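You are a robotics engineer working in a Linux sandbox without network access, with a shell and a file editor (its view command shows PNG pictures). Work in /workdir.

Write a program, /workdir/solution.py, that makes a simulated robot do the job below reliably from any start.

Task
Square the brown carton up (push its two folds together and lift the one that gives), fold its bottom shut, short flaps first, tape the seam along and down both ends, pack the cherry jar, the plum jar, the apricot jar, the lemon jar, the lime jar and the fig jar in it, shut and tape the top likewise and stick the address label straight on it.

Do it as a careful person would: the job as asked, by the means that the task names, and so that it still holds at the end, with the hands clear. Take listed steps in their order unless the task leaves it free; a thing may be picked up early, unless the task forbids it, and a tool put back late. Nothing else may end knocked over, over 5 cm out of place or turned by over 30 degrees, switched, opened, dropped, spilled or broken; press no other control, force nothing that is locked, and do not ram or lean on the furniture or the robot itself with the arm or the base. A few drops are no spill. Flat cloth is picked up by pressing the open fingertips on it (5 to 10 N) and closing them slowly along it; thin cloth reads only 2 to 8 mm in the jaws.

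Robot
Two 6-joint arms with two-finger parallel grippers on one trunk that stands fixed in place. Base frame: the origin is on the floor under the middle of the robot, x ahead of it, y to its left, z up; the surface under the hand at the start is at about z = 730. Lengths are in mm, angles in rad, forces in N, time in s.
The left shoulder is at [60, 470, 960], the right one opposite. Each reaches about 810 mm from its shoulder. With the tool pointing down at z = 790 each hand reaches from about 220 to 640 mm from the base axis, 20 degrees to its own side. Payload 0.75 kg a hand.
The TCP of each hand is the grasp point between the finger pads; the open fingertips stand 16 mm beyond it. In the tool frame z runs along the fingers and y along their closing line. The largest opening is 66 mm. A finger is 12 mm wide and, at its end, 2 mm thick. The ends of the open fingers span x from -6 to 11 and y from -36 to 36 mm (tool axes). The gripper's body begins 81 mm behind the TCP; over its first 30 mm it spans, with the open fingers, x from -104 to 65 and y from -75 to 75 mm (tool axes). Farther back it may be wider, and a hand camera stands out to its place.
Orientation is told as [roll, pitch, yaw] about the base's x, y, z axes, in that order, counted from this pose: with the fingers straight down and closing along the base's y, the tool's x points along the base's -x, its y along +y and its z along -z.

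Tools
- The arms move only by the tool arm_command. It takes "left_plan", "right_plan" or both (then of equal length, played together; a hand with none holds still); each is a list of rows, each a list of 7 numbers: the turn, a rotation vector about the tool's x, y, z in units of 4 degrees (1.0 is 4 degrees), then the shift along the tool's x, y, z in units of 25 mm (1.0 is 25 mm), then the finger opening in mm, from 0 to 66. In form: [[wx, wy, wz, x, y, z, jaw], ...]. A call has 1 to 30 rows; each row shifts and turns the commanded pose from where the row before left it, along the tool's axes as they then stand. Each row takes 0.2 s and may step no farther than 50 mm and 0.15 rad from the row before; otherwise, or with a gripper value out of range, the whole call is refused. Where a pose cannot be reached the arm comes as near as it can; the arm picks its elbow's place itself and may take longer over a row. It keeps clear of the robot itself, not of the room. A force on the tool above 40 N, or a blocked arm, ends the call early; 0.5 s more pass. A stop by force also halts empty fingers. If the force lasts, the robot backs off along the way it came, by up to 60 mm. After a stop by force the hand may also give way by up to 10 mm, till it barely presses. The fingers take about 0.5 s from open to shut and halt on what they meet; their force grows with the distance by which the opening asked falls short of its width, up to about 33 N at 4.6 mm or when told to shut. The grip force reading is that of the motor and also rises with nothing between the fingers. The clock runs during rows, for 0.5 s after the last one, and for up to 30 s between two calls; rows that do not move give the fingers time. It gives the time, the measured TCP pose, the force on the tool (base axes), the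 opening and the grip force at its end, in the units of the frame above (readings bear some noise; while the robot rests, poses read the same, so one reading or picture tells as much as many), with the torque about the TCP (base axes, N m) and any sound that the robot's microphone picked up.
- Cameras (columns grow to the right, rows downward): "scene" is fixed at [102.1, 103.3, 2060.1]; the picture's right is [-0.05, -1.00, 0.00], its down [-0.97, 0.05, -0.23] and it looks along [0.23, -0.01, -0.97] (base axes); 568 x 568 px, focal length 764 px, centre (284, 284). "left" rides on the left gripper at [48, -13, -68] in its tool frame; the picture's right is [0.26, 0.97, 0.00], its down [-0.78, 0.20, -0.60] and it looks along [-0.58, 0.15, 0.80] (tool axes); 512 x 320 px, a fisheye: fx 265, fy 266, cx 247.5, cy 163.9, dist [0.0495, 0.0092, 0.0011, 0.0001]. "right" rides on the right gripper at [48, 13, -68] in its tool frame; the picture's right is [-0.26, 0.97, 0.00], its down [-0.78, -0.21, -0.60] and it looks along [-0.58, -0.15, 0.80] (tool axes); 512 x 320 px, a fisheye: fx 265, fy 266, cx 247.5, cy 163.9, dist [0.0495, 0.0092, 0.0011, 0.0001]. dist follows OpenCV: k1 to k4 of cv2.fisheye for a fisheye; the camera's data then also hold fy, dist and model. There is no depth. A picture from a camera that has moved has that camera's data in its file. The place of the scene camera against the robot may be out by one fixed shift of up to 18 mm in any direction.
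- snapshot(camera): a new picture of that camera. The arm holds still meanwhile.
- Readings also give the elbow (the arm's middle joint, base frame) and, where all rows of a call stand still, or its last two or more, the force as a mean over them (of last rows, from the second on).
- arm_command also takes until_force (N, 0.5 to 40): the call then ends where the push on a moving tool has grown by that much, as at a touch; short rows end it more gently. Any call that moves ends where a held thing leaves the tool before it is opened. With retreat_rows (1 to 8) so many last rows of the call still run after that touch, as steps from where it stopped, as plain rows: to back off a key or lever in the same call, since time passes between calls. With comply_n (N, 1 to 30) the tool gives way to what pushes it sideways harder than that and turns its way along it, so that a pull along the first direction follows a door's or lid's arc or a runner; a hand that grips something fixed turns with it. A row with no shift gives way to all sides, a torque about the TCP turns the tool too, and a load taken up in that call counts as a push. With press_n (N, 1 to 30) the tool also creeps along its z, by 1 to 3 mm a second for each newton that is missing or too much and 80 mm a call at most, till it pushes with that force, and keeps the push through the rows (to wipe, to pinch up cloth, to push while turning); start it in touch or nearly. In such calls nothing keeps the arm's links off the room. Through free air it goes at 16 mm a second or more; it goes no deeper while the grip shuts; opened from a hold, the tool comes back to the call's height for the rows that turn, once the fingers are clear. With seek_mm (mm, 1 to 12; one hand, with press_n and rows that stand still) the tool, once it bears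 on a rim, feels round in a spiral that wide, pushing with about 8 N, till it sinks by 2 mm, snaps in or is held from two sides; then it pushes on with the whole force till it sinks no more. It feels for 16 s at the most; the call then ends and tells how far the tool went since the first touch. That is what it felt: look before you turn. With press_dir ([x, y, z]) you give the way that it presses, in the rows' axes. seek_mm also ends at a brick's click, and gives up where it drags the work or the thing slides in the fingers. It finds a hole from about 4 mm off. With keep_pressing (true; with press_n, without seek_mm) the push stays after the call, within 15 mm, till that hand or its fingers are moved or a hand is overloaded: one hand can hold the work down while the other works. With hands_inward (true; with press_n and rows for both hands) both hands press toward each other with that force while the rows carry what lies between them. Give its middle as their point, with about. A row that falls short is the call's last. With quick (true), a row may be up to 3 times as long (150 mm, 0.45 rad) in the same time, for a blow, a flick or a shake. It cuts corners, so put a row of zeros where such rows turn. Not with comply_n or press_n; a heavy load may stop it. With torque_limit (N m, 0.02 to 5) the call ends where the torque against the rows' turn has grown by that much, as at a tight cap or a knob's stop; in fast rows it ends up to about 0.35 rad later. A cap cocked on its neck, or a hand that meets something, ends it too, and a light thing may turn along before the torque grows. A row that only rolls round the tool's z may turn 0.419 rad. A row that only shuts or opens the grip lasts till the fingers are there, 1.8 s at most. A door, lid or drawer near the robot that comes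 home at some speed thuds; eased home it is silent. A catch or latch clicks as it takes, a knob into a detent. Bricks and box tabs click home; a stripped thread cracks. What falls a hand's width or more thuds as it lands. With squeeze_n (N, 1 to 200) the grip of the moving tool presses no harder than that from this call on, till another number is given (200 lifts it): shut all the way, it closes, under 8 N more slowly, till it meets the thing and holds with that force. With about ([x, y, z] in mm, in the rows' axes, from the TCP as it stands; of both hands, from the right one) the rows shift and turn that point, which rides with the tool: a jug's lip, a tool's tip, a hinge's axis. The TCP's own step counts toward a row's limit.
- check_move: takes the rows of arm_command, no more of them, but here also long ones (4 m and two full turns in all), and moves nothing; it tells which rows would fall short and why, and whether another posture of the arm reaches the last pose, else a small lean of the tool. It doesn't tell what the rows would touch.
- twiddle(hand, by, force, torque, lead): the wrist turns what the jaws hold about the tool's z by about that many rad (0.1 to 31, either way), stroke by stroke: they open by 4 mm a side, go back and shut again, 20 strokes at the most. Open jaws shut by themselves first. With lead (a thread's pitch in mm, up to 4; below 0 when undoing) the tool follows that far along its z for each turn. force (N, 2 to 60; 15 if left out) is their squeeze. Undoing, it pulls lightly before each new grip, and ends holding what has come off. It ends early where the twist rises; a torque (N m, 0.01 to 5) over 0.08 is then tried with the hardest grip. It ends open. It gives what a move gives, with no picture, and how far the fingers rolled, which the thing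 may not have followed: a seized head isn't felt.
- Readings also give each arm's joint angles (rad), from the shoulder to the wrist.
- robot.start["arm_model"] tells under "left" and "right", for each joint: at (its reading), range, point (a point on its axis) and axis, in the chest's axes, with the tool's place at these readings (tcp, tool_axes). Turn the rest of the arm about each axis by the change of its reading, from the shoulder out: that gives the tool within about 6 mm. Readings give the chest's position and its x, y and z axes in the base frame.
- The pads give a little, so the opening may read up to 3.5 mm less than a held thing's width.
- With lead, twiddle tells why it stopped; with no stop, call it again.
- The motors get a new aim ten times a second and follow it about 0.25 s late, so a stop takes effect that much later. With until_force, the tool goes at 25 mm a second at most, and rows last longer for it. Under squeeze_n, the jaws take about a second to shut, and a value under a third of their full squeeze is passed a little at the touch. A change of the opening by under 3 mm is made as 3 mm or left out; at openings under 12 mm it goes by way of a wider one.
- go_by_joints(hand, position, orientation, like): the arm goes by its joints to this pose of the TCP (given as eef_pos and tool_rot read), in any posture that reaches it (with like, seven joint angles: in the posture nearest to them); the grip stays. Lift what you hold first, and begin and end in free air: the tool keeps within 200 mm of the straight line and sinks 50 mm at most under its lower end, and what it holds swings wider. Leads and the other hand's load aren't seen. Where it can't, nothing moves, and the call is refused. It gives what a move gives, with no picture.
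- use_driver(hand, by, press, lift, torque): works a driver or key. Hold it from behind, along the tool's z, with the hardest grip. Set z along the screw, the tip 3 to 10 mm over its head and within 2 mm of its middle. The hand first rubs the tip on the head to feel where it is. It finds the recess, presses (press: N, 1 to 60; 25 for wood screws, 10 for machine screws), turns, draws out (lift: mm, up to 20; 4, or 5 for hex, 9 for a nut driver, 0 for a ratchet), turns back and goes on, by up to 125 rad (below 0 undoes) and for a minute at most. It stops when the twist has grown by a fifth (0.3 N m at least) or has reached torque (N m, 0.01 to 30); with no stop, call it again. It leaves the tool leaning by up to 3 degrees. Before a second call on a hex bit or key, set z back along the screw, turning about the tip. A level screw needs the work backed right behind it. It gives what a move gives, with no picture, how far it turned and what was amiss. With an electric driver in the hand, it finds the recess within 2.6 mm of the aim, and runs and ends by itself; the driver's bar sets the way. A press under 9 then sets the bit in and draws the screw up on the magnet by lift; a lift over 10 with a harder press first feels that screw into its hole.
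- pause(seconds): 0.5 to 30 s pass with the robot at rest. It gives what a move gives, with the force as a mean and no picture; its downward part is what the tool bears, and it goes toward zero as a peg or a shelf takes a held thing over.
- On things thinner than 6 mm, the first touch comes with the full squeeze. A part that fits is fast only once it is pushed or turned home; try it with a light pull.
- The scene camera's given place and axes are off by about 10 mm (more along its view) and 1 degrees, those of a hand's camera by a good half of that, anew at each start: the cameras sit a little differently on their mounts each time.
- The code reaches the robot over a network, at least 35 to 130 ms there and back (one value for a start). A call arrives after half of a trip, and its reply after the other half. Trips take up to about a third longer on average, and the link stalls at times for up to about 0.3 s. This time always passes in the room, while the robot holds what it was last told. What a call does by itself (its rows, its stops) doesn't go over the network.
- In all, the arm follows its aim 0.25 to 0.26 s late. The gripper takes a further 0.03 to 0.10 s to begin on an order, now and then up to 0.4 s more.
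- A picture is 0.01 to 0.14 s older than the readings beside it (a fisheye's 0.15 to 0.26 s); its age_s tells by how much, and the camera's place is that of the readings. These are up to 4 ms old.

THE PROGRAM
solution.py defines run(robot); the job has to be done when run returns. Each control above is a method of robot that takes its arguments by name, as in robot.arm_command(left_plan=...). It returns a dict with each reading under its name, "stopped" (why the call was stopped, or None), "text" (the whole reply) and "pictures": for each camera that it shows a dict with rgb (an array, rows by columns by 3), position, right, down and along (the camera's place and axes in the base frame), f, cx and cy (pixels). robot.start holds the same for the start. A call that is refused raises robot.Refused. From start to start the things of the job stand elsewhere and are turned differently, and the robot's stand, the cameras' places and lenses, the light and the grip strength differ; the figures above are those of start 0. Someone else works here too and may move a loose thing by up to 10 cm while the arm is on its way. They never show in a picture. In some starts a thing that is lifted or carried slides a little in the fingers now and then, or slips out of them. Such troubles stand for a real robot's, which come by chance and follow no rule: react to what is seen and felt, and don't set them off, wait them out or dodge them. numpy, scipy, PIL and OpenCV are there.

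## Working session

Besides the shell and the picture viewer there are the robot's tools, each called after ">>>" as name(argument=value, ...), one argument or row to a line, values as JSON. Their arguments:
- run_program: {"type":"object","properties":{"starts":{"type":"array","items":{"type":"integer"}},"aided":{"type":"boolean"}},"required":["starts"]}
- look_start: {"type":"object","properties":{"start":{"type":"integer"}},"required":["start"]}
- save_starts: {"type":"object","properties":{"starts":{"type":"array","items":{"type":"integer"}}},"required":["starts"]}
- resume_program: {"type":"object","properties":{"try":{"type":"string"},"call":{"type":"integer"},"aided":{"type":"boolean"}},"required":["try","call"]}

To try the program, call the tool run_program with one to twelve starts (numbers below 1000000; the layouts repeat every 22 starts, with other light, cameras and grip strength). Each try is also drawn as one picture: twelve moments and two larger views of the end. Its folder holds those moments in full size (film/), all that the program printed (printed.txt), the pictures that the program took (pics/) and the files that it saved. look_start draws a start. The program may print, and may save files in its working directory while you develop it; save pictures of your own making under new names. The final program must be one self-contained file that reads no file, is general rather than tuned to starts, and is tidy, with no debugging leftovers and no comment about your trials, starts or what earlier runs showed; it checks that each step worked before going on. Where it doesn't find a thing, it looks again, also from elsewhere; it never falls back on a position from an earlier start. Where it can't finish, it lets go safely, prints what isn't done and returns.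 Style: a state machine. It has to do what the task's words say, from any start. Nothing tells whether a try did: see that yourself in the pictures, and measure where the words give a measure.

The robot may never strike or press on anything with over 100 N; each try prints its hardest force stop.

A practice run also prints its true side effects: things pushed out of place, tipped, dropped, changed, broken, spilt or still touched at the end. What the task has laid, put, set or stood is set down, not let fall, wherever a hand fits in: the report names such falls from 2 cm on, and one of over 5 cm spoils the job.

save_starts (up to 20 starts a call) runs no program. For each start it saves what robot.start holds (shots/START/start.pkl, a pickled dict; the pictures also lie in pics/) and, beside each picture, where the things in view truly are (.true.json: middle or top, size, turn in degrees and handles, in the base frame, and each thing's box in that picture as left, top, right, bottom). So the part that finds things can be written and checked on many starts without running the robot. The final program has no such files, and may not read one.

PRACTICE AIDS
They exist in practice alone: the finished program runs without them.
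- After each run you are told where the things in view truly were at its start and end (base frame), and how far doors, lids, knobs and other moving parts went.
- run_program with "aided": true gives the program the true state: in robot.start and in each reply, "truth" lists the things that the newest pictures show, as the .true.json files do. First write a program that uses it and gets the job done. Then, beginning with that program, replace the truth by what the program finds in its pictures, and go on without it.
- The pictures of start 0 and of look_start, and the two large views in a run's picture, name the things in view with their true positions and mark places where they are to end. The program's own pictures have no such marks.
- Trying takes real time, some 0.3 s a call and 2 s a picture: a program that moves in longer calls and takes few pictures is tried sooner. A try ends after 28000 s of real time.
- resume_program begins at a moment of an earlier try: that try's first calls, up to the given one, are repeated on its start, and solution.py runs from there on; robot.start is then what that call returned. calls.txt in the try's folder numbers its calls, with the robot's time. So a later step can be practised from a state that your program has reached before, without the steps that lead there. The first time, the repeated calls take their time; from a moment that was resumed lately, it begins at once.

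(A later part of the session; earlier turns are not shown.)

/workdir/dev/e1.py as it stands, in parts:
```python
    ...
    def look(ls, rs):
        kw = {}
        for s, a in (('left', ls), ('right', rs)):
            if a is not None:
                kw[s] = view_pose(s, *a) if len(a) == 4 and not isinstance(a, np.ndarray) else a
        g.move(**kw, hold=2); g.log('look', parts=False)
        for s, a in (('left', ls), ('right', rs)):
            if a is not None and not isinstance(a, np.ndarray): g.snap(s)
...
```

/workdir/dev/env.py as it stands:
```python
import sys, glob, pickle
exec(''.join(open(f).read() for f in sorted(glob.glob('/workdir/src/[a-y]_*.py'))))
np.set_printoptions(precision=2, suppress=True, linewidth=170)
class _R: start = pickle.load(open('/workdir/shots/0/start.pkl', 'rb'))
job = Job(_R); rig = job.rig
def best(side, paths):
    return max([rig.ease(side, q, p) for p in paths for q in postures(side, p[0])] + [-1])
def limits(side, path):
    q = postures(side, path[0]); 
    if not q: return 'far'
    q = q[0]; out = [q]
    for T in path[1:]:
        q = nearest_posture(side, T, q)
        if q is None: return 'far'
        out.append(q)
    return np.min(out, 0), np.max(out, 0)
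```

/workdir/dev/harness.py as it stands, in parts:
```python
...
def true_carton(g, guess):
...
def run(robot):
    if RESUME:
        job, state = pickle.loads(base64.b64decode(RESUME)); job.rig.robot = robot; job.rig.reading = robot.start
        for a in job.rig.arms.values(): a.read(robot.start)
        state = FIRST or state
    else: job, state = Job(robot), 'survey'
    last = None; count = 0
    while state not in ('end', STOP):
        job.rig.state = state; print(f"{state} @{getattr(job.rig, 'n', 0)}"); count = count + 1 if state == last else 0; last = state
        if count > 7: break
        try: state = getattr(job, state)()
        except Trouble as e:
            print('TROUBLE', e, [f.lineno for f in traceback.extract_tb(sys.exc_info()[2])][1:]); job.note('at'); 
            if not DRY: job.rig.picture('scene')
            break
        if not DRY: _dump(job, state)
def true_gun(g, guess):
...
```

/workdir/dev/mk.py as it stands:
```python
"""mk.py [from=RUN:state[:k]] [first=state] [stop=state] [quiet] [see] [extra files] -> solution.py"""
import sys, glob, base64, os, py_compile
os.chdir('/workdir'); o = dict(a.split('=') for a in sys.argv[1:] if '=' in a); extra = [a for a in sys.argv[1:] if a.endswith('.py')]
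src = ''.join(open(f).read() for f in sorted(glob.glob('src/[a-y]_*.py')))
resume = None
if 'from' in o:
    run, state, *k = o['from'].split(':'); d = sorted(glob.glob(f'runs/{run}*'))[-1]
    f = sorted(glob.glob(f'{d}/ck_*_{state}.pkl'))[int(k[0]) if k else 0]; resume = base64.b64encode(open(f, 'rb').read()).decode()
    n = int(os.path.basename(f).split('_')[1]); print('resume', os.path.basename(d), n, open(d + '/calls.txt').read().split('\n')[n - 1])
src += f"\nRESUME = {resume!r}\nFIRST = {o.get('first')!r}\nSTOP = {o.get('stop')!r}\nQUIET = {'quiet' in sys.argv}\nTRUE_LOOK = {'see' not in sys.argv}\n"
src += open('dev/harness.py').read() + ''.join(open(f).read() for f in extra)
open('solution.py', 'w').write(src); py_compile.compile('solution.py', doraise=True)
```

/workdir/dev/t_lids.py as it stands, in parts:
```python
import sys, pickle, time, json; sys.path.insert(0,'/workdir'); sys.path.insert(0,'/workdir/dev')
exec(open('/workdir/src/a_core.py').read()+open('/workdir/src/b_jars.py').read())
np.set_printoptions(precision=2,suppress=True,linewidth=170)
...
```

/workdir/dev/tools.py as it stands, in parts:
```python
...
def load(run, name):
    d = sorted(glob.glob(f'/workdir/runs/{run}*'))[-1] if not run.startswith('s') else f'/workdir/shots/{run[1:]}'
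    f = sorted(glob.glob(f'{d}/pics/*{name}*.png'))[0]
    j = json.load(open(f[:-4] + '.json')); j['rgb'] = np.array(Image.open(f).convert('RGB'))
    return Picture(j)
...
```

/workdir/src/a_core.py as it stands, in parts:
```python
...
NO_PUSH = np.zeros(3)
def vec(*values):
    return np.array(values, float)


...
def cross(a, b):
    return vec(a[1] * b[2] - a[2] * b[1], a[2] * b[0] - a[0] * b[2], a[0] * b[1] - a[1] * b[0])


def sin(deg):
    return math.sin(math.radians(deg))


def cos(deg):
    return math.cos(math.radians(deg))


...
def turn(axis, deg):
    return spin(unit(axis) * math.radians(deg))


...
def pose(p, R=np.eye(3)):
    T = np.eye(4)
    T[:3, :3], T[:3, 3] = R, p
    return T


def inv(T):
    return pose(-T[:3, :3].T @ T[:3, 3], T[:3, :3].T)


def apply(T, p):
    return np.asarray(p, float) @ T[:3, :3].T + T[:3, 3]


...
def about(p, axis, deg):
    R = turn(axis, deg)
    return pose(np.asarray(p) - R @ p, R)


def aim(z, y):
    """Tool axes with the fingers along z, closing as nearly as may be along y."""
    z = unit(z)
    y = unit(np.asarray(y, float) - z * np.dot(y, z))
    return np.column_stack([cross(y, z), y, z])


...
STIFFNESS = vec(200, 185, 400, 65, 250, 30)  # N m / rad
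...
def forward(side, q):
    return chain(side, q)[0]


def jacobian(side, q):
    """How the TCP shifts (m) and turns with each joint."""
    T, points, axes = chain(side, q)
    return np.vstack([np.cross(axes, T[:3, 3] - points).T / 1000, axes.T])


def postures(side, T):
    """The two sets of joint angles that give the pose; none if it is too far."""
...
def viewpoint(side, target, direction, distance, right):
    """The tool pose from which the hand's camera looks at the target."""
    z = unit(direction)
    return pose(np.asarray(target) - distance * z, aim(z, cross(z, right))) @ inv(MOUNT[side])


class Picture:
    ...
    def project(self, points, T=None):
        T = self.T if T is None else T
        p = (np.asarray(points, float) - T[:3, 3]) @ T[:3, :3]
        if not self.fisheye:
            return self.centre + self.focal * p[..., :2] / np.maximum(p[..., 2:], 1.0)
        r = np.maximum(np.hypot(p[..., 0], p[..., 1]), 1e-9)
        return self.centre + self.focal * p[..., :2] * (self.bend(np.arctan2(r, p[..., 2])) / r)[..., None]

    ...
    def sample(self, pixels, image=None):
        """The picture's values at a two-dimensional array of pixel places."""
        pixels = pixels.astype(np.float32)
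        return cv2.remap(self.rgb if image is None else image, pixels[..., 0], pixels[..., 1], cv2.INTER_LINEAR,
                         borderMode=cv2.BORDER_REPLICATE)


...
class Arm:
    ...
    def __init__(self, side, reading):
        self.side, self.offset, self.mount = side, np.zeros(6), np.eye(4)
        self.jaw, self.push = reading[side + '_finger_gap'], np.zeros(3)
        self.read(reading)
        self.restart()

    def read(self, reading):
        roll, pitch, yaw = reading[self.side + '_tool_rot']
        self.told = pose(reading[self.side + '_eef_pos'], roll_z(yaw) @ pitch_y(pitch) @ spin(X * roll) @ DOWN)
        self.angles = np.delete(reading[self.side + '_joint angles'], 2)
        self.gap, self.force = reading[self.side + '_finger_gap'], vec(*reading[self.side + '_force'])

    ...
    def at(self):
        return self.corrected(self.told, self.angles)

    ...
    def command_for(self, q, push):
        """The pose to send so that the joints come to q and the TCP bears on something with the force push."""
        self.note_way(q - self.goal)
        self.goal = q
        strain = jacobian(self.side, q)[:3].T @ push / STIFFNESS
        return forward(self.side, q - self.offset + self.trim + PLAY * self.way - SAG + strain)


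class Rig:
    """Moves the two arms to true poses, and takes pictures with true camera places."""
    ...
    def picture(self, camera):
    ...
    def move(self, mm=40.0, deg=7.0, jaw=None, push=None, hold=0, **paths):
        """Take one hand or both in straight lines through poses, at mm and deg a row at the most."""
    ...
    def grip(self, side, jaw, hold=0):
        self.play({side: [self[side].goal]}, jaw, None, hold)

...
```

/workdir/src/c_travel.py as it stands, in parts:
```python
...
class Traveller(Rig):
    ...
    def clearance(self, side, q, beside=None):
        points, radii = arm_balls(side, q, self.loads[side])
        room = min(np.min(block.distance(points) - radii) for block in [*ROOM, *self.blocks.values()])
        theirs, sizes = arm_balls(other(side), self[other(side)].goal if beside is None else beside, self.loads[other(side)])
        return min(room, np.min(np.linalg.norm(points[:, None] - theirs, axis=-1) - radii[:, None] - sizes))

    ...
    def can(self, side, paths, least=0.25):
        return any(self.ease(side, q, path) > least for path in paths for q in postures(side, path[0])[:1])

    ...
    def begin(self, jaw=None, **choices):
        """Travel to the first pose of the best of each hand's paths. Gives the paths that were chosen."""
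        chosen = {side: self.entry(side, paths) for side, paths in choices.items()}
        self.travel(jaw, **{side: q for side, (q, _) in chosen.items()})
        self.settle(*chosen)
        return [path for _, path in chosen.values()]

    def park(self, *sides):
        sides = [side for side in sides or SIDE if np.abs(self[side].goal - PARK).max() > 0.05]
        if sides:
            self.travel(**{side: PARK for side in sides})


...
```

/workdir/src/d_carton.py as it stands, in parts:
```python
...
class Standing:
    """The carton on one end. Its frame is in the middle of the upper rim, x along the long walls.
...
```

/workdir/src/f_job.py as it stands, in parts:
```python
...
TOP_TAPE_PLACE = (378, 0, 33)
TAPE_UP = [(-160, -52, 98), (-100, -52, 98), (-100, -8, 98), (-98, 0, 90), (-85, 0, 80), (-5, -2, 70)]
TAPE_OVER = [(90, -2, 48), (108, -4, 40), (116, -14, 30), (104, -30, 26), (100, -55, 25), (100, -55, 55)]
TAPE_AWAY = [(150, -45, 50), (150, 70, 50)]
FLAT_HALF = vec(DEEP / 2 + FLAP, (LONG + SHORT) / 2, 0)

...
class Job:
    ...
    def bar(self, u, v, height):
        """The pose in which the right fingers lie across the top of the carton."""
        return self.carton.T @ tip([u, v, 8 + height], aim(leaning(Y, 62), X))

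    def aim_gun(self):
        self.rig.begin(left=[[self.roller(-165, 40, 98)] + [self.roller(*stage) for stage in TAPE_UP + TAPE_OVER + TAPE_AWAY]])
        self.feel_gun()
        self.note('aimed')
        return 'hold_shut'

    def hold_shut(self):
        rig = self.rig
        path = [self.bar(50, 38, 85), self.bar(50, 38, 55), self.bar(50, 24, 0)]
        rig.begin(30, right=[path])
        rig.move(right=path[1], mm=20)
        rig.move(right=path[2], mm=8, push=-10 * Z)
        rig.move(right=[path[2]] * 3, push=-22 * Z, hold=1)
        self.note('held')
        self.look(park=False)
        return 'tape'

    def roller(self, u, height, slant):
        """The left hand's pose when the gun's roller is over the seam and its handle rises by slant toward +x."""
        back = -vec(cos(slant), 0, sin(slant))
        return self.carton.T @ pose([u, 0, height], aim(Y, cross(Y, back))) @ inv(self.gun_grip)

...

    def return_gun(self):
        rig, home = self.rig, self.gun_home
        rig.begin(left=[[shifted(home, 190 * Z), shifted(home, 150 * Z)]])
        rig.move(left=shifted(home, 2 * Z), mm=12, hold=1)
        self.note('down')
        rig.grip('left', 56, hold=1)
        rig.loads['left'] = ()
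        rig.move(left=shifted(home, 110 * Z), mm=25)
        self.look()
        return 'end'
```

View /workdir/runs/059_start0/film.png

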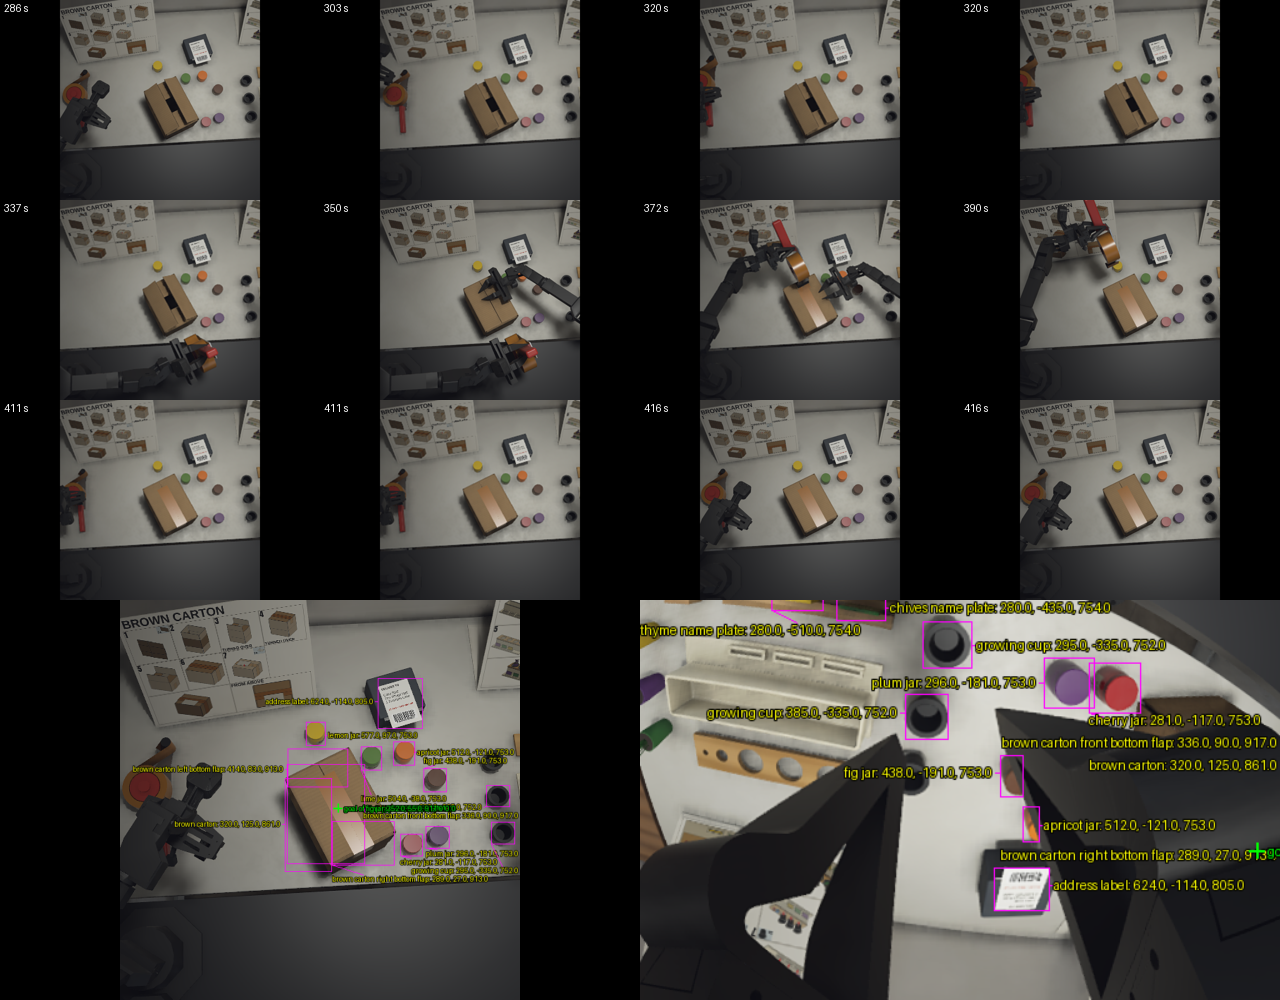

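```bash
cd /workdir; ls runs/059_start0 runs/059_start0/pics runs/059_start0/film; head -12 runs/059_start0/printed.txt; cat dev/crop.py dev/sheet.py
```

```text
runs/059_start0:
calls.txt
ck_179_hold_shut.pkl
ck_187_tape.pkl
ck_206_return_gun.pkl
ck_215_end.pkl
film
film.png
p_179_left.pkl
p_187_scene.pkl
p_206_scene.pkl
p_215_scene.pkl
pics
printed.txt
solution.py

runs/059_start0/film:
00_286s.png
01_303s.png
02_320s.png
03_320s.png
04_337s.png
05_350s.png
06_372s.png
07_390s.png
08_411s.png
09_411s.png
10_416s.png
11_416s.png

runs/059_start0/pics:
218_left.json
218_left.png
227_left.json
227_left.png
235_scene.json
235_scene.png
255_scene.json
255_scene.png
265_scene.json
265_scene.png
aim_gun @171
  grip [179, 36, 13] [-1, -7, 2]
  [338] aimed L e[0,0,2] 0d F[-1,-2,-8] g22 S[352,59,24,0,87,51,87,50] t[-0.0,0.0,916.87] roller[-177,1,47] h98 ax[2,-1]
hold_shut @179
  [349] held L e[0,1,9] 1d F[0,-3,-5] g22 R e[2,0,-3] 0d F[1,2,26] g30 S[354,56,24,0,90,90,90,87] t[-0.0,0.0,916.92] roller[-178,2,54] h98 ax[3,-1]
  [349] look S[355,56,24,0,90,90,90,87] t[0.0,0.0,916.93]
tape @187
  [351] before L e[5,-1,5] 1d F[0,-1,1] g22 R e[2,0,-3] 0d F[0,2,25] g30 S[355,56,24,0,90,90,90,87] t[0.0,0.0,916.93] roller[-156,-2,-48] h98 ax[0,0]
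  note: ['heard: rip']
  [354] (-100,-52,98) L e[-2,-2,3] 3d F[-2,-9,-6] g22 R e[2,0,-3] 0d F[0,2,27] g30 S[355,56,24,0,90,90,90,87] t[0.0,0.0,916.93] roller[-120,1,-55] h92 ax[-1,1]
  note: ['heard: rip']
  [355] (-100,-8,98) L e[0,0,1] 4d F[-4,-3,-9] g22 R e[3,0,-3] 0d F[2,5,27] g30 S[355,56,24,0,90,90,90,87] t[0.0,0.0,916.93] roller[-119,0,-14] h92 ax[0,0]
import sys; sys.path.insert(0,'/workdir/dev')
from tools import *
# crop.py run n [x0 y0 x1 y1] : last n scene pictures, cropped
d=sorted(glob.glob(f'/workdir/runs/{sys.argv[1]}*'))[-1]; n=int(sys.argv[2]); box=tuple(map(int,sys.argv[3:7])) or (100,130,420,450)
fs=sorted(glob.glob(d+'/pics/*scene.png'),key=lambda f:int(os.path.basename(f).split('_')[0]))[-n:]; print([os.path.basename(f) for f in fs])
c=min(n,3) if n!=4 else 2; w=min(640,1500//c)
tile([Image.open(f).convert('RGB').crop(box).resize((w,w*(box[3]-box[1])//(box[2]-box[0])),Image.LANCZOS).point(lambda v:255*(v/255)**0.7) for f in fs],c)
import sys, glob, os
from PIL import Image, ImageDraw
# usage: sheet.py run cols scale [names...]   (names: picture numbers / prefixes)
run=sorted(glob.glob(f'/workdir/runs/{sys.argv[1]}*'))[-1]; cols=int(sys.argv[2]); sc=float(sys.argv[3])
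fs=sorted(glob.glob(run+'/pics/*.png'))
if len(sys.argv)>4:
    fs=[f for a in sys.argv[4:] for f in fs if a in os.path.basename(f)]
else: fs=[f for f in fs if not os.path.basename(f).startswith('000')]
ims=[Image.open(f).convert('RGB') for f in fs]
w=int(512*sc); h=int(max(i.size[1]*512/i.size[0] for i in ims)*sc)
W=Image.new('RGB',(w*cols,h*((len(ims)+cols-1)//cols)))
for k,(f,i) in enumerate(zip(fs,ims)):
    i=i.resize((w,int(i.size[1]*w/i.size[0])),Image.LANCZOS).point(lambda v:255*(v/255)**0.75); ImageDraw.Draw(i).text((3,3),os.path.basename(f)[:-4],fill=(255,255,0))
    W.paste(i,(w*(k%cols),h*(k//cols)))
W.save('/workdir/v/a.png'); print(run,W.size,len(ims))
```

```bash
cd /workdir; cat > dev/inspect.py.txt <<'E'
E
rm dev/inspect.py.txt; cat > dev/x2.py <<'E'

def _inspect(self):
    rig, c = self.rig, self.carton
    for end, side in ((1, 'left'), (-1, 'right')):
        target = apply(c.T, [105 * end, 0, -25]); opts = []
        for az in (0, 20, -20, 40, -40, 60, -60):
            for el in (35, 50):
                d = -(turn(Z, az) @ c.u * end * cos(el) + Z * sin(el))
                for r in range(0, 360, 45):
                    opts.append((abs(az) + el, viewpoint(side, target, d, 190, turn(d, r) @ cross(d, Z))))
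        for cost, T in sorted(opts, key=lambda o: o[0]):
            if rig.can(side, [[T]], 0.1) and min(rig.clearance(side, q) for q in postures(side, T)) > 10:
                rig.begin(66, **{side: [[T]]}); rig.picture(side); print('view', cost); break
        rig.park()
    return 'end'
Job.inspect = _inspect
E
python3 dev/mk.py from=059:end first=inspect dev/x2.py; python3 dev/crop.py 059 1 150 160 470 440
```

```text
resume 059_start0 215 215 415.6 s snapshot
['265_scene.png']
```

>>> resume_program(
  try="059_start0",
  call=215,
  aided=true,
)

```text
start 0: the program ran to its end; ended at 441 s after 13 calls; force stops 0; side effects: none; picture: runs/060_start0/film.png
truly, at the start (base frame, mm): cherry jar middle [352.0, -91.0, 753.0], turned 42.0 degrees; brown carton inside top [357.0, 255.0, 808.0], turned -90.0 degrees; plum jar middle [296.0, -181.0, 753.0], turned 144.0 degrees; apricot jar middle [512.0, -121.0, 753.0], turned -179.0 degrees; lemon jar middle [577.0, 97.0, 753.0], turned -28.0 degrees; lime jar middle [504.0, -38.0, 753.0], turned -81.0 degrees; fig jar middle [438.0, -191.0, 753.0], turned 176.0 degrees; address label middle [624.0, -114.0, 805.0], turned -76.0 degrees; brown carton back wall middle [406.0, 105.0, 741.0], turned to 178.0 degrees (shut 90.0, open 0.0); brown carton back bottom flap middle [312.0, 105.0, 741.0], turned to 0.0 degrees (shut 90.0, open 0.0); brown carton right wall middle [406.0, 75.0, 734.0], turned to 2.0 degrees (shut 90.0, open 0.0); brown carton right bottom flap middle [316.0, 75.0, 734.0], turned to -0.0 degrees (shut 90.0, open 0.0); brown carton back top flap middle [500.0, 105.0, 741.0], turned to 0.0 degrees (shut 90.0, open 0.0); brown carton left wall middle [407.0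, 285.0, 738.0], turned to 2.0 degrees (shut 90.0, open 0.0); brown carton front bottom flap middle [313.0, 255.0, 732.0], turned to 0.0 degrees (shut 90.0, open 0.0); brown carton left bottom flap middle [317.0, 285.0, 738.0], turned to 0.0 degrees (shut 90.0, open 0.0)
truly, at the end (base frame, mm): brown carton middle [320.0, 125.0, 861.0], turned -156.0 degrees; cherry jar middle [281.0, -117.0, 753.0], turned 42.0 degrees; brown carton inside top [352.0, 55.0, 911.0], turned -156.0 degrees; plum jar middle [296.0, -181.0, 753.0], turned 144.0 degrees; apricot jar middle [512.0, -121.0, 753.0], turned -179.0 degrees; lemon jar middle [577.0, 97.0, 753.0], turned -28.0 degrees; lime jar middle [504.0, -38.0, 753.0], turned -81.0 degrees; fig jar middle [438.0, -191.0, 753.0], turned 176.0 degrees; address label middle [624.0, -114.0, 805.0], turned -76.0 degrees; brown carton front bottom flap middle [336.0, 90.0, 917.0], turned to 90.2 degrees (shut 90.0, open 0.0); growing cup middle [295.0, -335.0, 752.0], turned -90.0 degrees; chives name plate middle [280.0, -435.0, 754.0], turned -90.0 degrees; brown carton left bottom flap middle [414.0, 83.0, 913.0], turned to 89.9 degrees (shut 90.0, open 0.0); growing cup middle [385.0, -335.0, 752.0], turned -90.0 degrees; brown carton right bottom flap middle [289.0, 27.0, 913.0], turned to 89.9 degrees (shut 90.0, open 0.0); thyme name plate middle [280.0, -510.0, 754.0], turned -90.0 degrees
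truly, parts that move: brown carton back wall turns from 90 (shut) to 0 (open) degrees: 178 at the start, 90.2 to 178 on the way, 90.2 at the end; brown carton back bottom flap turns from 90 (shut) to 0 (open) degrees: 0 at the start, 0 to 88.8 on the way, 88.8 at the end; brown carton right wall turns from 90 (shut) to 0 (open) degrees: 2 at the start, 2 to 89.8 on the way, 89.8 at the end; brown carton right bottom flap turns from 90 (shut) to 0 (open) degrees: -0 at the start, -0 to 90 on the way, 89.9 at the end; brown carton back top flap turns from 90 (shut) to 0 (open) degrees: 0 at the start, 0 to 0 on the way, 0 at the end; brown carton left wall turns from 90 (shut) to 0 (open) degrees: 2 at the start, 2 to 89.8 on the way, 89.8 at the end; brown carton front bottom flap turns from 90 (shut) to 0 (open) degrees: 0 at the start, 0 to 90.3 on the way, 90.2 at the end; brown carton left bottom flap turns from 90 (shut) to 0 (open) degrees: 0 at the start, 0 to 90 on the way, 89.9 at the end
inspect @215
view 35
view 35
```

```bash
cd /workdir; ls runs/060_start0/pics; python3 - <<'E'
import sys; sys.path.insert(0,'dev')
from tools import *
fs=sorted(glob.glob('runs/060_start0/pics/*left.png')+glob.glob('runs/060_start0/pics/*right.png'))[-2:]
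ims=[Image.open(f).convert('RGB').resize((768,480),Image.LANCZOS) for f in fs]
ims.append(Image.open('runs/059_start0/pics/265_scene.png').convert('RGB').crop((180,170,436,330+60)).resize((558,480),Image.LANCZOS))
ims.append(Image.open('runs/059_start0/pics/265_scene.png').convert('RGB').crop((0,0,290,181)).resize((768,480),Image.LANCZOS))
W=Image.new('RGB',(1536,960))
for k,i in enumerate(ims): W.paste(i.point(lambda v:255*(v/255)**0.75),(768*(k%2),480*(k//2)))
W.save('v/a.png')
E
```

```text
268_scene.json
268_scene.png
274_left.json
274_left.png
280_right.json
280_right.png
```

View /workdir/v/a.png

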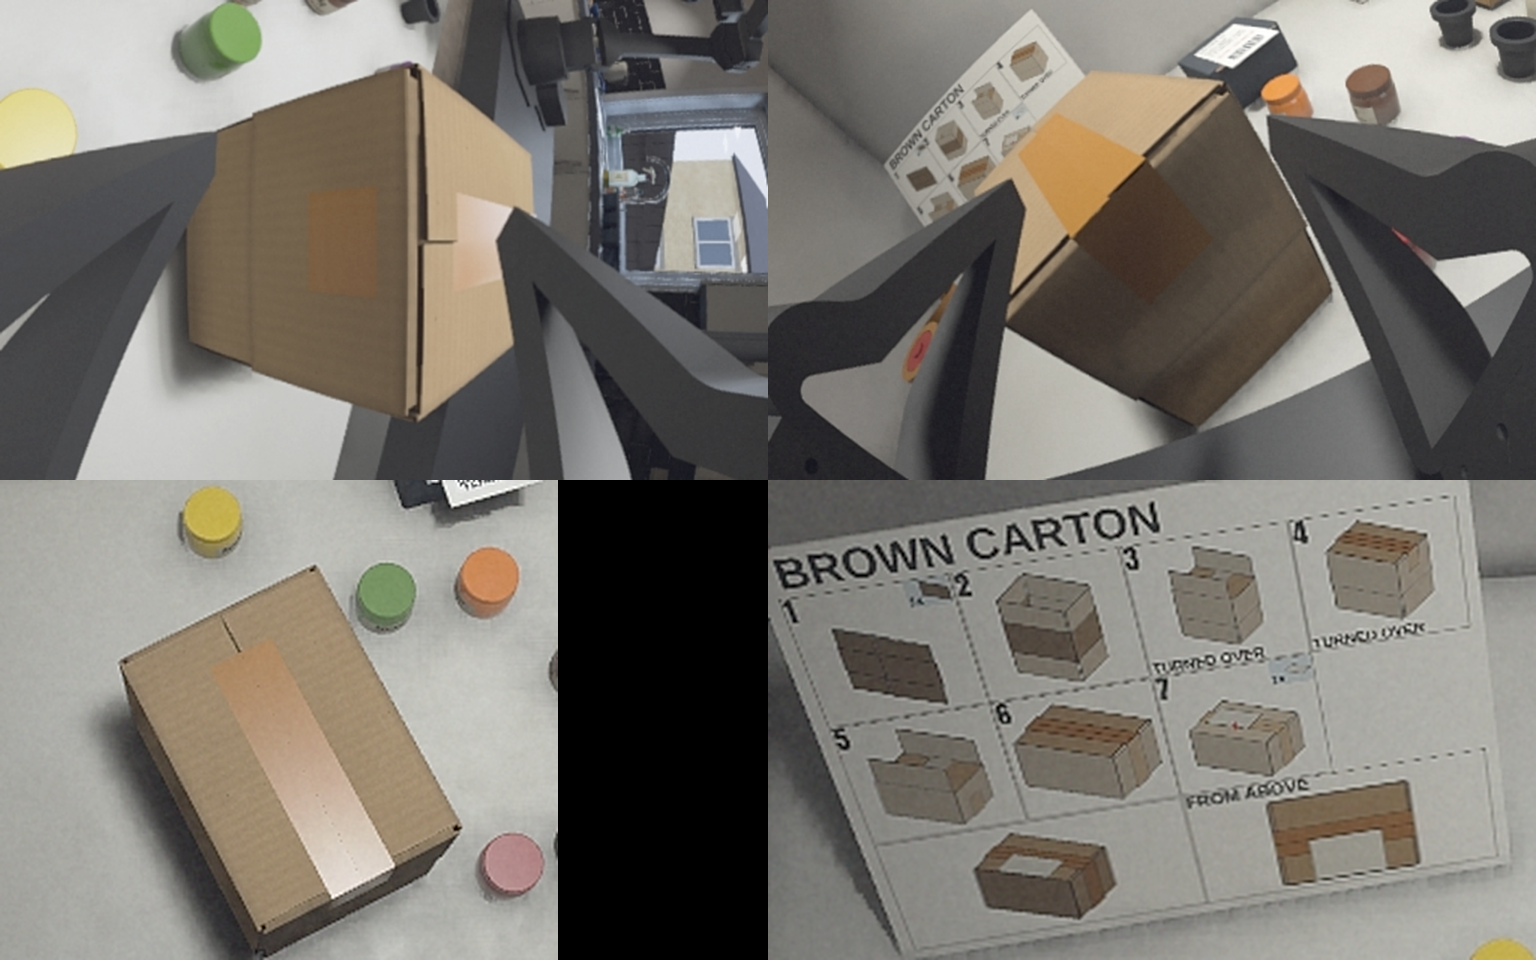

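```bash
cd /workdir; ls runs/060_start0; python3 - <<'E'
exec(open('/workdir/dev/env.py').read())
from PIL import Image, ImageDraw
ps={}
for f in sorted(glob.glob('runs/060_start0/p_*.pkl')+glob.glob('runs/059_start0/p_215*.pkl')):
    d=pickle.load(open(f,'rb')); p=Picture.__new__(Picture); p.__dict__.update(d['pic']); ps[p.camera]=p; e=d['expect']
c=Standing(*e[1],rim=e[2]); print(e)
ims=[]
def rect(p,f,a,b,s=4):
    A,B=np.meshgrid(np.arange(a[0],a[1],1/s),np.arange(b[0],b[1],1/s))
    im=Image.fromarray(p.sample(p.project(apply(c.T,f(A,B))))).point(lambda v:255*(v/255)**0.7); D=ImageDraw.Draw(im)
    for k in range(int(math.ceil(b[0]/10)*10),b[1],10): D.line([(0,(k-b[0])*s),(14,(k-b[0])*s)],fill='red'); D.text((16,(k-b[0])*s-5),str(k),fill='red')
    for k in range(int(math.ceil(a[0]/10)*10),a[1],10): D.line([((k-a[0])*s,0),((k-a[0])*s,14)],fill='blue')
    return im
ims=[rect(ps['left'],lambda A,B:np.stack([107+0*A,A,-B],-1),(-50,50),(-20,120)), rect(ps['right'],lambda A,B:np.stack([-107+0*A,A,-B],-1),(-50,50),(-20,120)),
     rect(ps['scene'],lambda A,B:np.stack([B,A,3+0*A],-1),(-50,50),(-120,120),3), rect(ps['left'],lambda A,B:np.stack([B,A,3+0*A],-1),(-50,50),(0,120))]
W=Image.new('RGB',(1500,720)); x=0
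for i in ims: W.paste(i,(x,0)); x+=i.size[0]
W.save('v/a.png')
E
python3 - <<'E'
import json
t=json.load(open('/workdir/shots/0/pics/000_scene.true.json')) if __import__('os').path.exists('/workdir/shots/0/pics/000_scene.true.json') else None
print([x for x in (t if isinstance(t,list) else t.get('things',t)) if 'label' in json.dumps(x) or 'goal' in json.dumps(x)][:3])
E
```

```text
calls.txt
ck_228_end.pkl
film
film.png
p_221_left.pkl
p_227_right.pkl
pics
printed.txt
solution.py
('Standing', array([352.72,  58.63,  24.1 ,  -0.2 ,  89.9 ,  90.2 ,  89.9 ,  88.8 ]), 917.0)
[{'name': 'address label', 'centre': [624.0, -114.0, 805.0], 'size': [76.0, 114.0, 0.0], 'yaw': -76.0, 'tilt': 0, 'foot_top_z': [804.0, 806.0], 'box': [366, 111, 429, 182]}]
```

View /workdir/v/a.png

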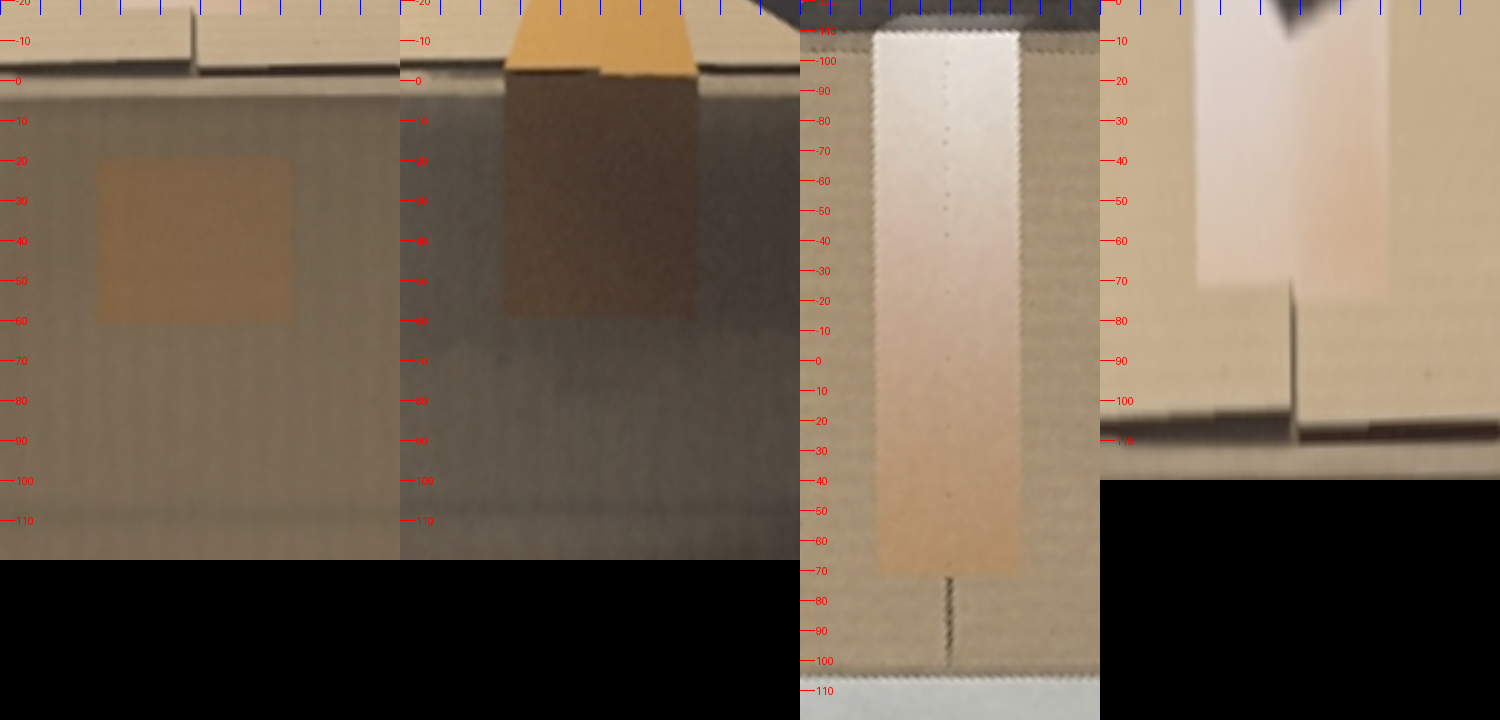

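```bash
cd /workdir; python3 - <<'E'
s=open('src/a_core.py').read()
s=s.replace("""        self.jaw, self.push = reading[side + '_finger_gap'], np.zeros(3)
""","""        self.jaw, self.bearing = reading[side + '_finger_gap'], np.zeros(3)
""")
s=s.replace('''        """The pose to send so that the joints come to q and the TCP bears on something with the force push."""''','''        """The pose to send so that the joints come to q and the tool's bearing point pushes with that force."""''')
s=s.replace("""        strain = jacobian(self.side, q)[:3].T @ push / STIFFNESS
""","""        lever = forward(self.side, q)[:3, :3] @ self.bearing / 1000
        strain = jacobian(self.side, q).T @ np.append(push, cross(lever, push)) / STIFFNESS
""")
open('src/a_core.py','w').write(s)
s=open('src/f_job.py').read()
a=s.index("TAPE_UP = "); b=s.index("FLAT_HALF =")
s=s[:a]+'''# The roller's way: a point of the carton's outline, the direction in which it faces, the gun's slant and the push.
TAPE_UP = [(-108, -52, 180, 93, 10), (-108, -4, 180, 92, 10), (-107, -1, 150, 86, 10), (-105, 2, 120, 80, 10), (-105, 2, 90, 76, 10),
           (-10, 2, 90, 66, 11)]
TAPE_OVER = [(105, 2, 90, 48, 11), (105, 2, 60, 42, 11), (107, -1, 30, 36, 11), (108, -4, 0, 30, 11), (108, -56, 0, 27, 10)]
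TAPE_DRAG, GRIP_YIELD = 3.0, 2.5  # N, and degrees for each N m
'''+s[b:]
a=s.index("    def aim_gun(self)"); b=s.index("    def hold_shut")
s=s[:a]+'''    def aim_gun(self):
        self.rig.begin(left=[[self.roller(*stage)[0] for stage in [(-155, 40, 180, 98, 0)] + TAPE_UP + TAPE_OVER + [(140, 70, 0, 50, 0)]]])
        self.feel_gun()
        self.note('aimed')
        return 'hold_shut'

'''+s[b:]
a=s.index("    def roller(self"); b=s.index("    def return_gun")
s=s[:a]+'''    def roller(self, u, height, facing, slant, push):
        """The left hand's pose and its push when the roller bears on a point of the seam; the gun yields a little in the grip."""
        normal, back = vec(cos(facing), 0, sin(facing)), -vec(cos(slant), 0, sin(slant))
        gun = pose(vec(u, 0, height) + 12 * normal, aim(Y, cross(Y, back)))
        force = push * normal + min(push, TAPE_DRAG) * cross(normal, Y)
        hand = gun @ inv(self.gun_grip)
        torque = cross(gun[:3, 3] - hand[:3, 3], force)[1] / 1000
        return self.carton.T @ about(hand[:3, 3], Y, -GRIP_YIELD * torque) @ hand, -self.carton.T[:3, :3] @ force

    def roll(self, stages, mm=7):
        for stage in stages:
            hand, push = self.roller(*stage)
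            self.rig.move(left=hand, push=push, mm=mm, deg=3)
            self.note(str(stage))

    def tape(self):
        rig = self.rig
        rig['left'].bearing = self.gun_grip[:3, 3]
        self.roll([(-140, -52, 180, 95, 0)], 20)
        self.roll(TAPE_UP)
        rig.move(right=self.bar(50, 24, 18), mm=10, push=NO_PUSH)
        rig.move(right=[self.bar(50, -50, 18), self.bar(0, -50, 18)], mm=20)
        rig.move(right=self.bar(0, -50, 0), mm=6, push=-22 * Z, hold=1)
        self.note('pinned')
        self.roll(TAPE_OVER + [(108, -56, 0, 55, 8)])
        self.roll([(140, -45, 0, 50, 0), (140, 70, 0, 50, 0)], 15)
        rig['left'].bearing = np.zeros(3)
        rig.move(right=self.bar(0, -50, 70), mm=15, push=NO_PUSH)
        rig.park('right')
        self.look(park=False)
        return 'return_gun'

'''+s[b:]
open('src/f_job.py','w').write(s)
h=open('dev/harness.py').read()
h=h.replace("for a in job.rig.arms.values(): a.read(robot.start)","for a in job.rig.arms.values(): a.read(robot.start); a.__dict__.setdefault('bearing', np.zeros(3))")
open('dev/harness.py','w').write(h)
E
cat > dev/x3.py <<'E'

def _roll(self, stages, mm=7):
    g = self.rig; QU = []
    for stage in stages:
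        last = getattr(self, 'last_stage', stage); self.last_stage = stage
        n = max(1, int(math.hypot(stage[0] - last[0], stage[1] - last[1]) / 8)) if stage[4] and last[4] else 1
        for k in range(n):
            st = np.array(last) + (np.array(stage) - np.array(last)) * (k + 1) / n
            hand, push = self.roller(*st); g.heard = set(); g.move(left=hand, push=push, mm=mm, deg=3)
            B = inv(true_carton(g, self.carton).T) @ true_gun(g, g['left'].at[:3, :3] @ self.gun_grip[:3, :3])
            QU.append(f"{B[0,3]:.0f},{B[2,3]:.0f}" + ''.join('*' + h for h in g.heard))
        print('   ', ' '.join(QU)); QU = []; self.note(str(stage[:3]))
Job.roll = _roll
_l2 = Rig.call
def _quiet(self, name, **a):
    import io, contextlib
    b = io.StringIO()
    with contextlib.redirect_stdout(b): r = _l2(self, name, **a)
    if 'heard' not in b.getvalue(): print(b.getvalue(), end='')
    return r
Rig.call = _quiet
E
python3 dev/mk.py from=059:tape stop=return_gun dev/x3.py
```

```text
resume 059_start0 187 187 349.5 s snapshot
```

>>> resume_program(
  try="059_start0",
  call=187,
  aided=true,
)

```text
start 0: the program ran to its end; ended at 418 s after 54 calls; force stops 0; side effects: pc gun is still touched; picture: runs/061_start0/film.png
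truly, at the start (base frame, mm): cherry jar middle [352.0, -91.0, 753.0], turned 42.0 degrees; brown carton inside top [357.0, 255.0, 808.0], turned -90.0 degrees; plum jar middle [296.0, -181.0, 753.0], turned 144.0 degrees; apricot jar middle [512.0, -121.0, 753.0], turned -179.0 degrees; lemon jar middle [577.0, 97.0, 753.0], turned -28.0 degrees; lime jar middle [504.0, -38.0, 753.0], turned -81.0 degrees; fig jar middle [438.0, -191.0, 753.0], turned 176.0 degrees; address label middle [624.0, -114.0, 805.0], turned -76.0 degrees; brown carton back wall middle [406.0, 105.0, 741.0], turned to 178.0 degrees (shut 90.0, open 0.0); brown carton back bottom flap middle [312.0, 105.0, 741.0], turned to 0.0 degrees (shut 90.0, open 0.0); brown carton right wall middle [406.0, 75.0, 734.0], turned to 2.0 degrees (shut 90.0, open 0.0); brown carton right bottom flap middle [316.0, 75.0, 734.0], turned to -0.0 degrees (shut 90.0, open 0.0); brown carton back top flap middle [500.0, 105.0, 741.0], turned to 0.0 degrees (shut 90.0, open 0.0); brown carton left wall middle [407.0, 285.0, 738.0], turned to 2.0 degrees (shut 90.0, open 0.0); brown carton front bottom flap middle [313.0, 255.0, 732.0], turned to 0.0 degrees (shut 90.0, open 0.0); brown carton left bottom flap middle [317.0, 285.0, 738.0], turned to 0.0 degrees (shut 90.0, open 0.0)
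truly, at the end (base frame, mm): brown carton middle [319.0, 116.0, 861.0], turned -152.0 degrees; cherry jar middle [281.0, -117.0, 753.0], turned 42.0 degrees; brown carton inside top [355.0, 48.0, 911.0], turned -152.0 degrees; plum jar middle [296.0, -181.0, 753.0], turned 144.0 degrees; apricot jar middle [512.0, -121.0, 753.0], turned -179.0 degrees; lemon jar middle [577.0, 97.0, 753.0], turned -28.0 degrees; lime jar middle [504.0, -38.0, 753.0], turned -81.0 degrees; fig jar middle [438.0, -191.0, 753.0], turned 176.0 degrees; address label middle [624.0, -114.0, 805.0], turned -76.0 degrees; red tape gun middle [549.0, 142.0, 1124.0], turned -151.0 degrees; brown carton left bottom flap middle [416.0, 80.0, 913.0], turned to 90.0 degrees (shut 90.0, open 0.0); growing cup middle [295.0, -335.0, 752.0], turned -90.0 degrees; brown carton left wall middle [449.0, 97.0, 861.0], turned to 89.8 degrees (shut 90.0, open 0.0); chives name plate middle [280.0, -435.0, 754.0], turned -90.0 degrees; growing cup middle [385.0, -335.0, 752.0], turned -90.0 degrees; brown carton back bottom flap middle [372.0, 14.0, 917.0], turned to 90.3 degrees (shut 90.0, open 0.0)
truly, parts that move: brown carton back wall turns from 90 (shut) to 0 (open) degrees: 178 at the start, 90.1 to 178 on the way, 90.2 at the end; brown carton back bottom flap turns from 90 (shut) to 0 (open) degrees: 0 at the start, 0 to 90.3 on the way, 90.3 at the end; brown carton right wall turns from 90 (shut) to 0 (open) degrees: 2 at the start, 2 to 89.9 on the way, 89.8 at the end; brown carton right bottom flap turns from 90 (shut) to 0 (open) degrees: -0 at the start, -0 to 90 on the way, 90 at the end; brown carton back top flap turns from 90 (shut) to 0 (open) degrees: 0 at the start, 0 to 0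 on the way, 0 at the end; brown carton left wall turns from 90 (shut) to 0 (open) degrees: 2 at the start, 2 to 89.9 on the way, 89.8 at the end; brown carton front bottom flap turns from 90 (shut) to 0 (open) degrees: 0 at the start, 0 to 90.3 on the way, 90.1 at the end; brown carton left bottom flap turns from 90 (shut) to 0 (open) degrees: 0 at the start, 0 to 90.1 on the way, 90 at the end
16.92] roller[-121,-13,-4] h89 ax[-1,-10]
    -118,0*rip
  [361] (-107,-1,150) L e[7,3,-1] 1d F[-5,-6,-7] g23 R e[2,1,-3] 0d F[-1,0,26] g30 S[358,48,28,0,90,90,90,87] t[0.0,0.0,916.93] roller[-118,-11,0] h83 ax[0,-9]
    -119,2
  [363] (-105,2,120) L e[6,2,-8] 2d F[-4,-3,-7] g23 R e[2,1,-3] 0d F[-2,0,26] g30 S[358,48,28,0,90,90,90,87] t[0.0,0.0,916.93] roller[-119,-11,2] h75 ax[1,-8]
    -117,5*rip
  [364] (-105,2,90) L e[7,3,-8] 2d F[-2,0,-5] g23 R e[2,1,-3] 0d F[-2,0,26] g30 S[358,48,28,0,90,90,90,87] t[0.0,0.0,916.93] roller[-117,-12,5] h70 ax[-1,-8]
    -112,8 -111,8 -113,8 -113,10 -101,13 -78,14*rip -70,13 -59,14*rip -51,14*rip -42,14 -32,13*rip
  [376] (-10,2,90) L e[8,4,-6] 2d F[-7,2,0] g25 R e[6,-1,-3] 1d F[0,-1,25] g30 S[357,50,28,0,90,90,90,90] t[0.0,0.0,916.93] roller[-32,-8,13] h56 ax[-4,-2]
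  [380] pinned L e[10,4,-6] 2d F[-3,2,0] g25 R e[0,0,-3] 0d F[2,0,24] g30 S[357,50,28,0,90,90,90,90] t[-0.0,0.0,916.92] roller[-28,-10,13] h57 ax[-5,-2]
    -18,13 -8,12*rip 1,13 9,13*rip 19,13 26,13*rip 35,13 44,13*rip 53,12 62,12*rip 70,13 79,13*rip 89,12 98,12*rip
  [395] (105,2,90) L e[9,7,-10] 2d F[-8,2,0] g25 R e[0,1,-3] 0d F[1,-1,25] g30 S[357,50,28,0,90,90,90,90] t[-0.0,0.0,916.92] roller[98,-13,12] h42 ax[-4,0]
    94,13
  [397] (105,2,60) L e[4,0,-13] 1d F[-8,2,-1] g24 R e[0,1,-3] 0d F[2,0,24] g30 S[357,50,28,0,90,90,90,90] t[-0.0,0.0,916.92] roller[94,-17,13] h34 ax[-3,0]
    93,13
  [398] (107,-1,30) L e[-2,-7,-9] 1d F[-8,2,-1] g23 R e[0,1,-3] 0d F[0,0,25] g30 S[357,50,28,0,90,90,90,90] t[-0.0,0.0,916.92] roller[93,-20,13] h28 ax[-2,0]
    94,13
  [400] (108,-4,0) L e[-5,-12,1] 2d F[-8,2,-2] g22 R e[0,1,-3] 0d F[0,0,25] g30 S[357,50,28,0,90,90,90,90] t[-0.0,0.0,916.92] roller[94,-21,13] h23 ax[0,-1]
    95,11 92,14 90,13 85,12 83,11 80,12
  [406] (108,-56,0) L e[-2,-10,10] 7d F[-3,2,6] g25 R e[0,1,-3] 0d F[0,0,25] g30 S[357,49,28,0,90,90,90,90] t[-0.0,0.0,916.93] roller[80,-22,12] h6 ax[-1,0]
    50,14
  [409] (108,-56,0) L e[0,-6,20] 8d F[8,-2,6] g26 R e[0,1,-3] 0d F[-1,0,25] g30 S[357,49,28,0,90,90,90,90] t[-0.0,0.0,916.93] roller[50,-18,14] h28 ax[-2,-1]
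    170,-44
  [411] (140,-45,0) L e[8,5,11] 3d F[-4,3,-6] g23 R e[0,1,-3] 1d F[0,0,26] g30 S[357,49,28,0,90,90,90,90] t[-0.0,0.0,916.94] roller[170,-16,-44] h53 ax[3,-4]
    172,59
  [413] (140,70,0) L e[8,7,0] 2d F[0,0,-8] g22 R e[0,1,-3] 1d F[0,-1,25] g30 S[357,49,28,0,90,90,90,90] t[-0.0,0.0,916.93] roller[172,-10,59] h54 ax[3,-3]
  [418] look S[357,51,28,0,90,90,90,90] t[0.0,-0.0,916.91]
```

```bash
cd /workdir; head -12 runs/061_start0/printed.txt
```

```text
tape @187
    -149,-48
  [351] (-140,-52,180) L e[6,0,5] 1d F[0,-1,-1] g22 R e[1,1,-3] 0d F[-4,-1,24] g30 S[358,48,27,0,90,90,90,87] t[0.0,0.0,916.93] roller[-149,-19,-48] h94 ax[6,-10]
    -121,-49
  [353] (-108,-52,180) L e[8,1,8] 1d F[-4,-11,-7] g23 R e[1,1,-3] 0d F[-3,0,25] g30 S[358,48,28,0,90,90,90,87] t[0.0,0.0,916.94] roller[-121,-14,-49] h90 ax[-2,-10]
    -120,-41 -121,-34 -120,-25 -120,-19 -120,-11 -121,-4
  [360] (-108,-4,180) L e[8,3,6] 1d F[-4,-2,-10] g23 R e[2,1,-3] 0d F[-2,-1,26] g30 S[358,48,28,0,90,90,90,87] t[0.0,0.0,916.92] roller[-121,-13,-4] h89 ax[-1,-10]
    -118,0*rip
  [361] (-107,-1,150) L e[7,3,-1] 1d F[-5,-6,-7] g23 R e[2,1,-3] 0d F[-1,0,26] g30 S[358,48,28,0,90,90,90,87] t[0.0,0.0,916.93] roller[-118,-11,0] h83 ax[0,-9]
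    -119,2
  [363] (-105,2,120) L e[6,2,-8] 2d F[-4,-3,-7] g23 R e[2,1,-3] 0d F[-2,0,26] g30 S[358,48,28,0,90,90,90,87] t[0.0,0.0,916.93] roller[-119,-11,2] h75 ax[1,-8]
    -117,5*rip
```

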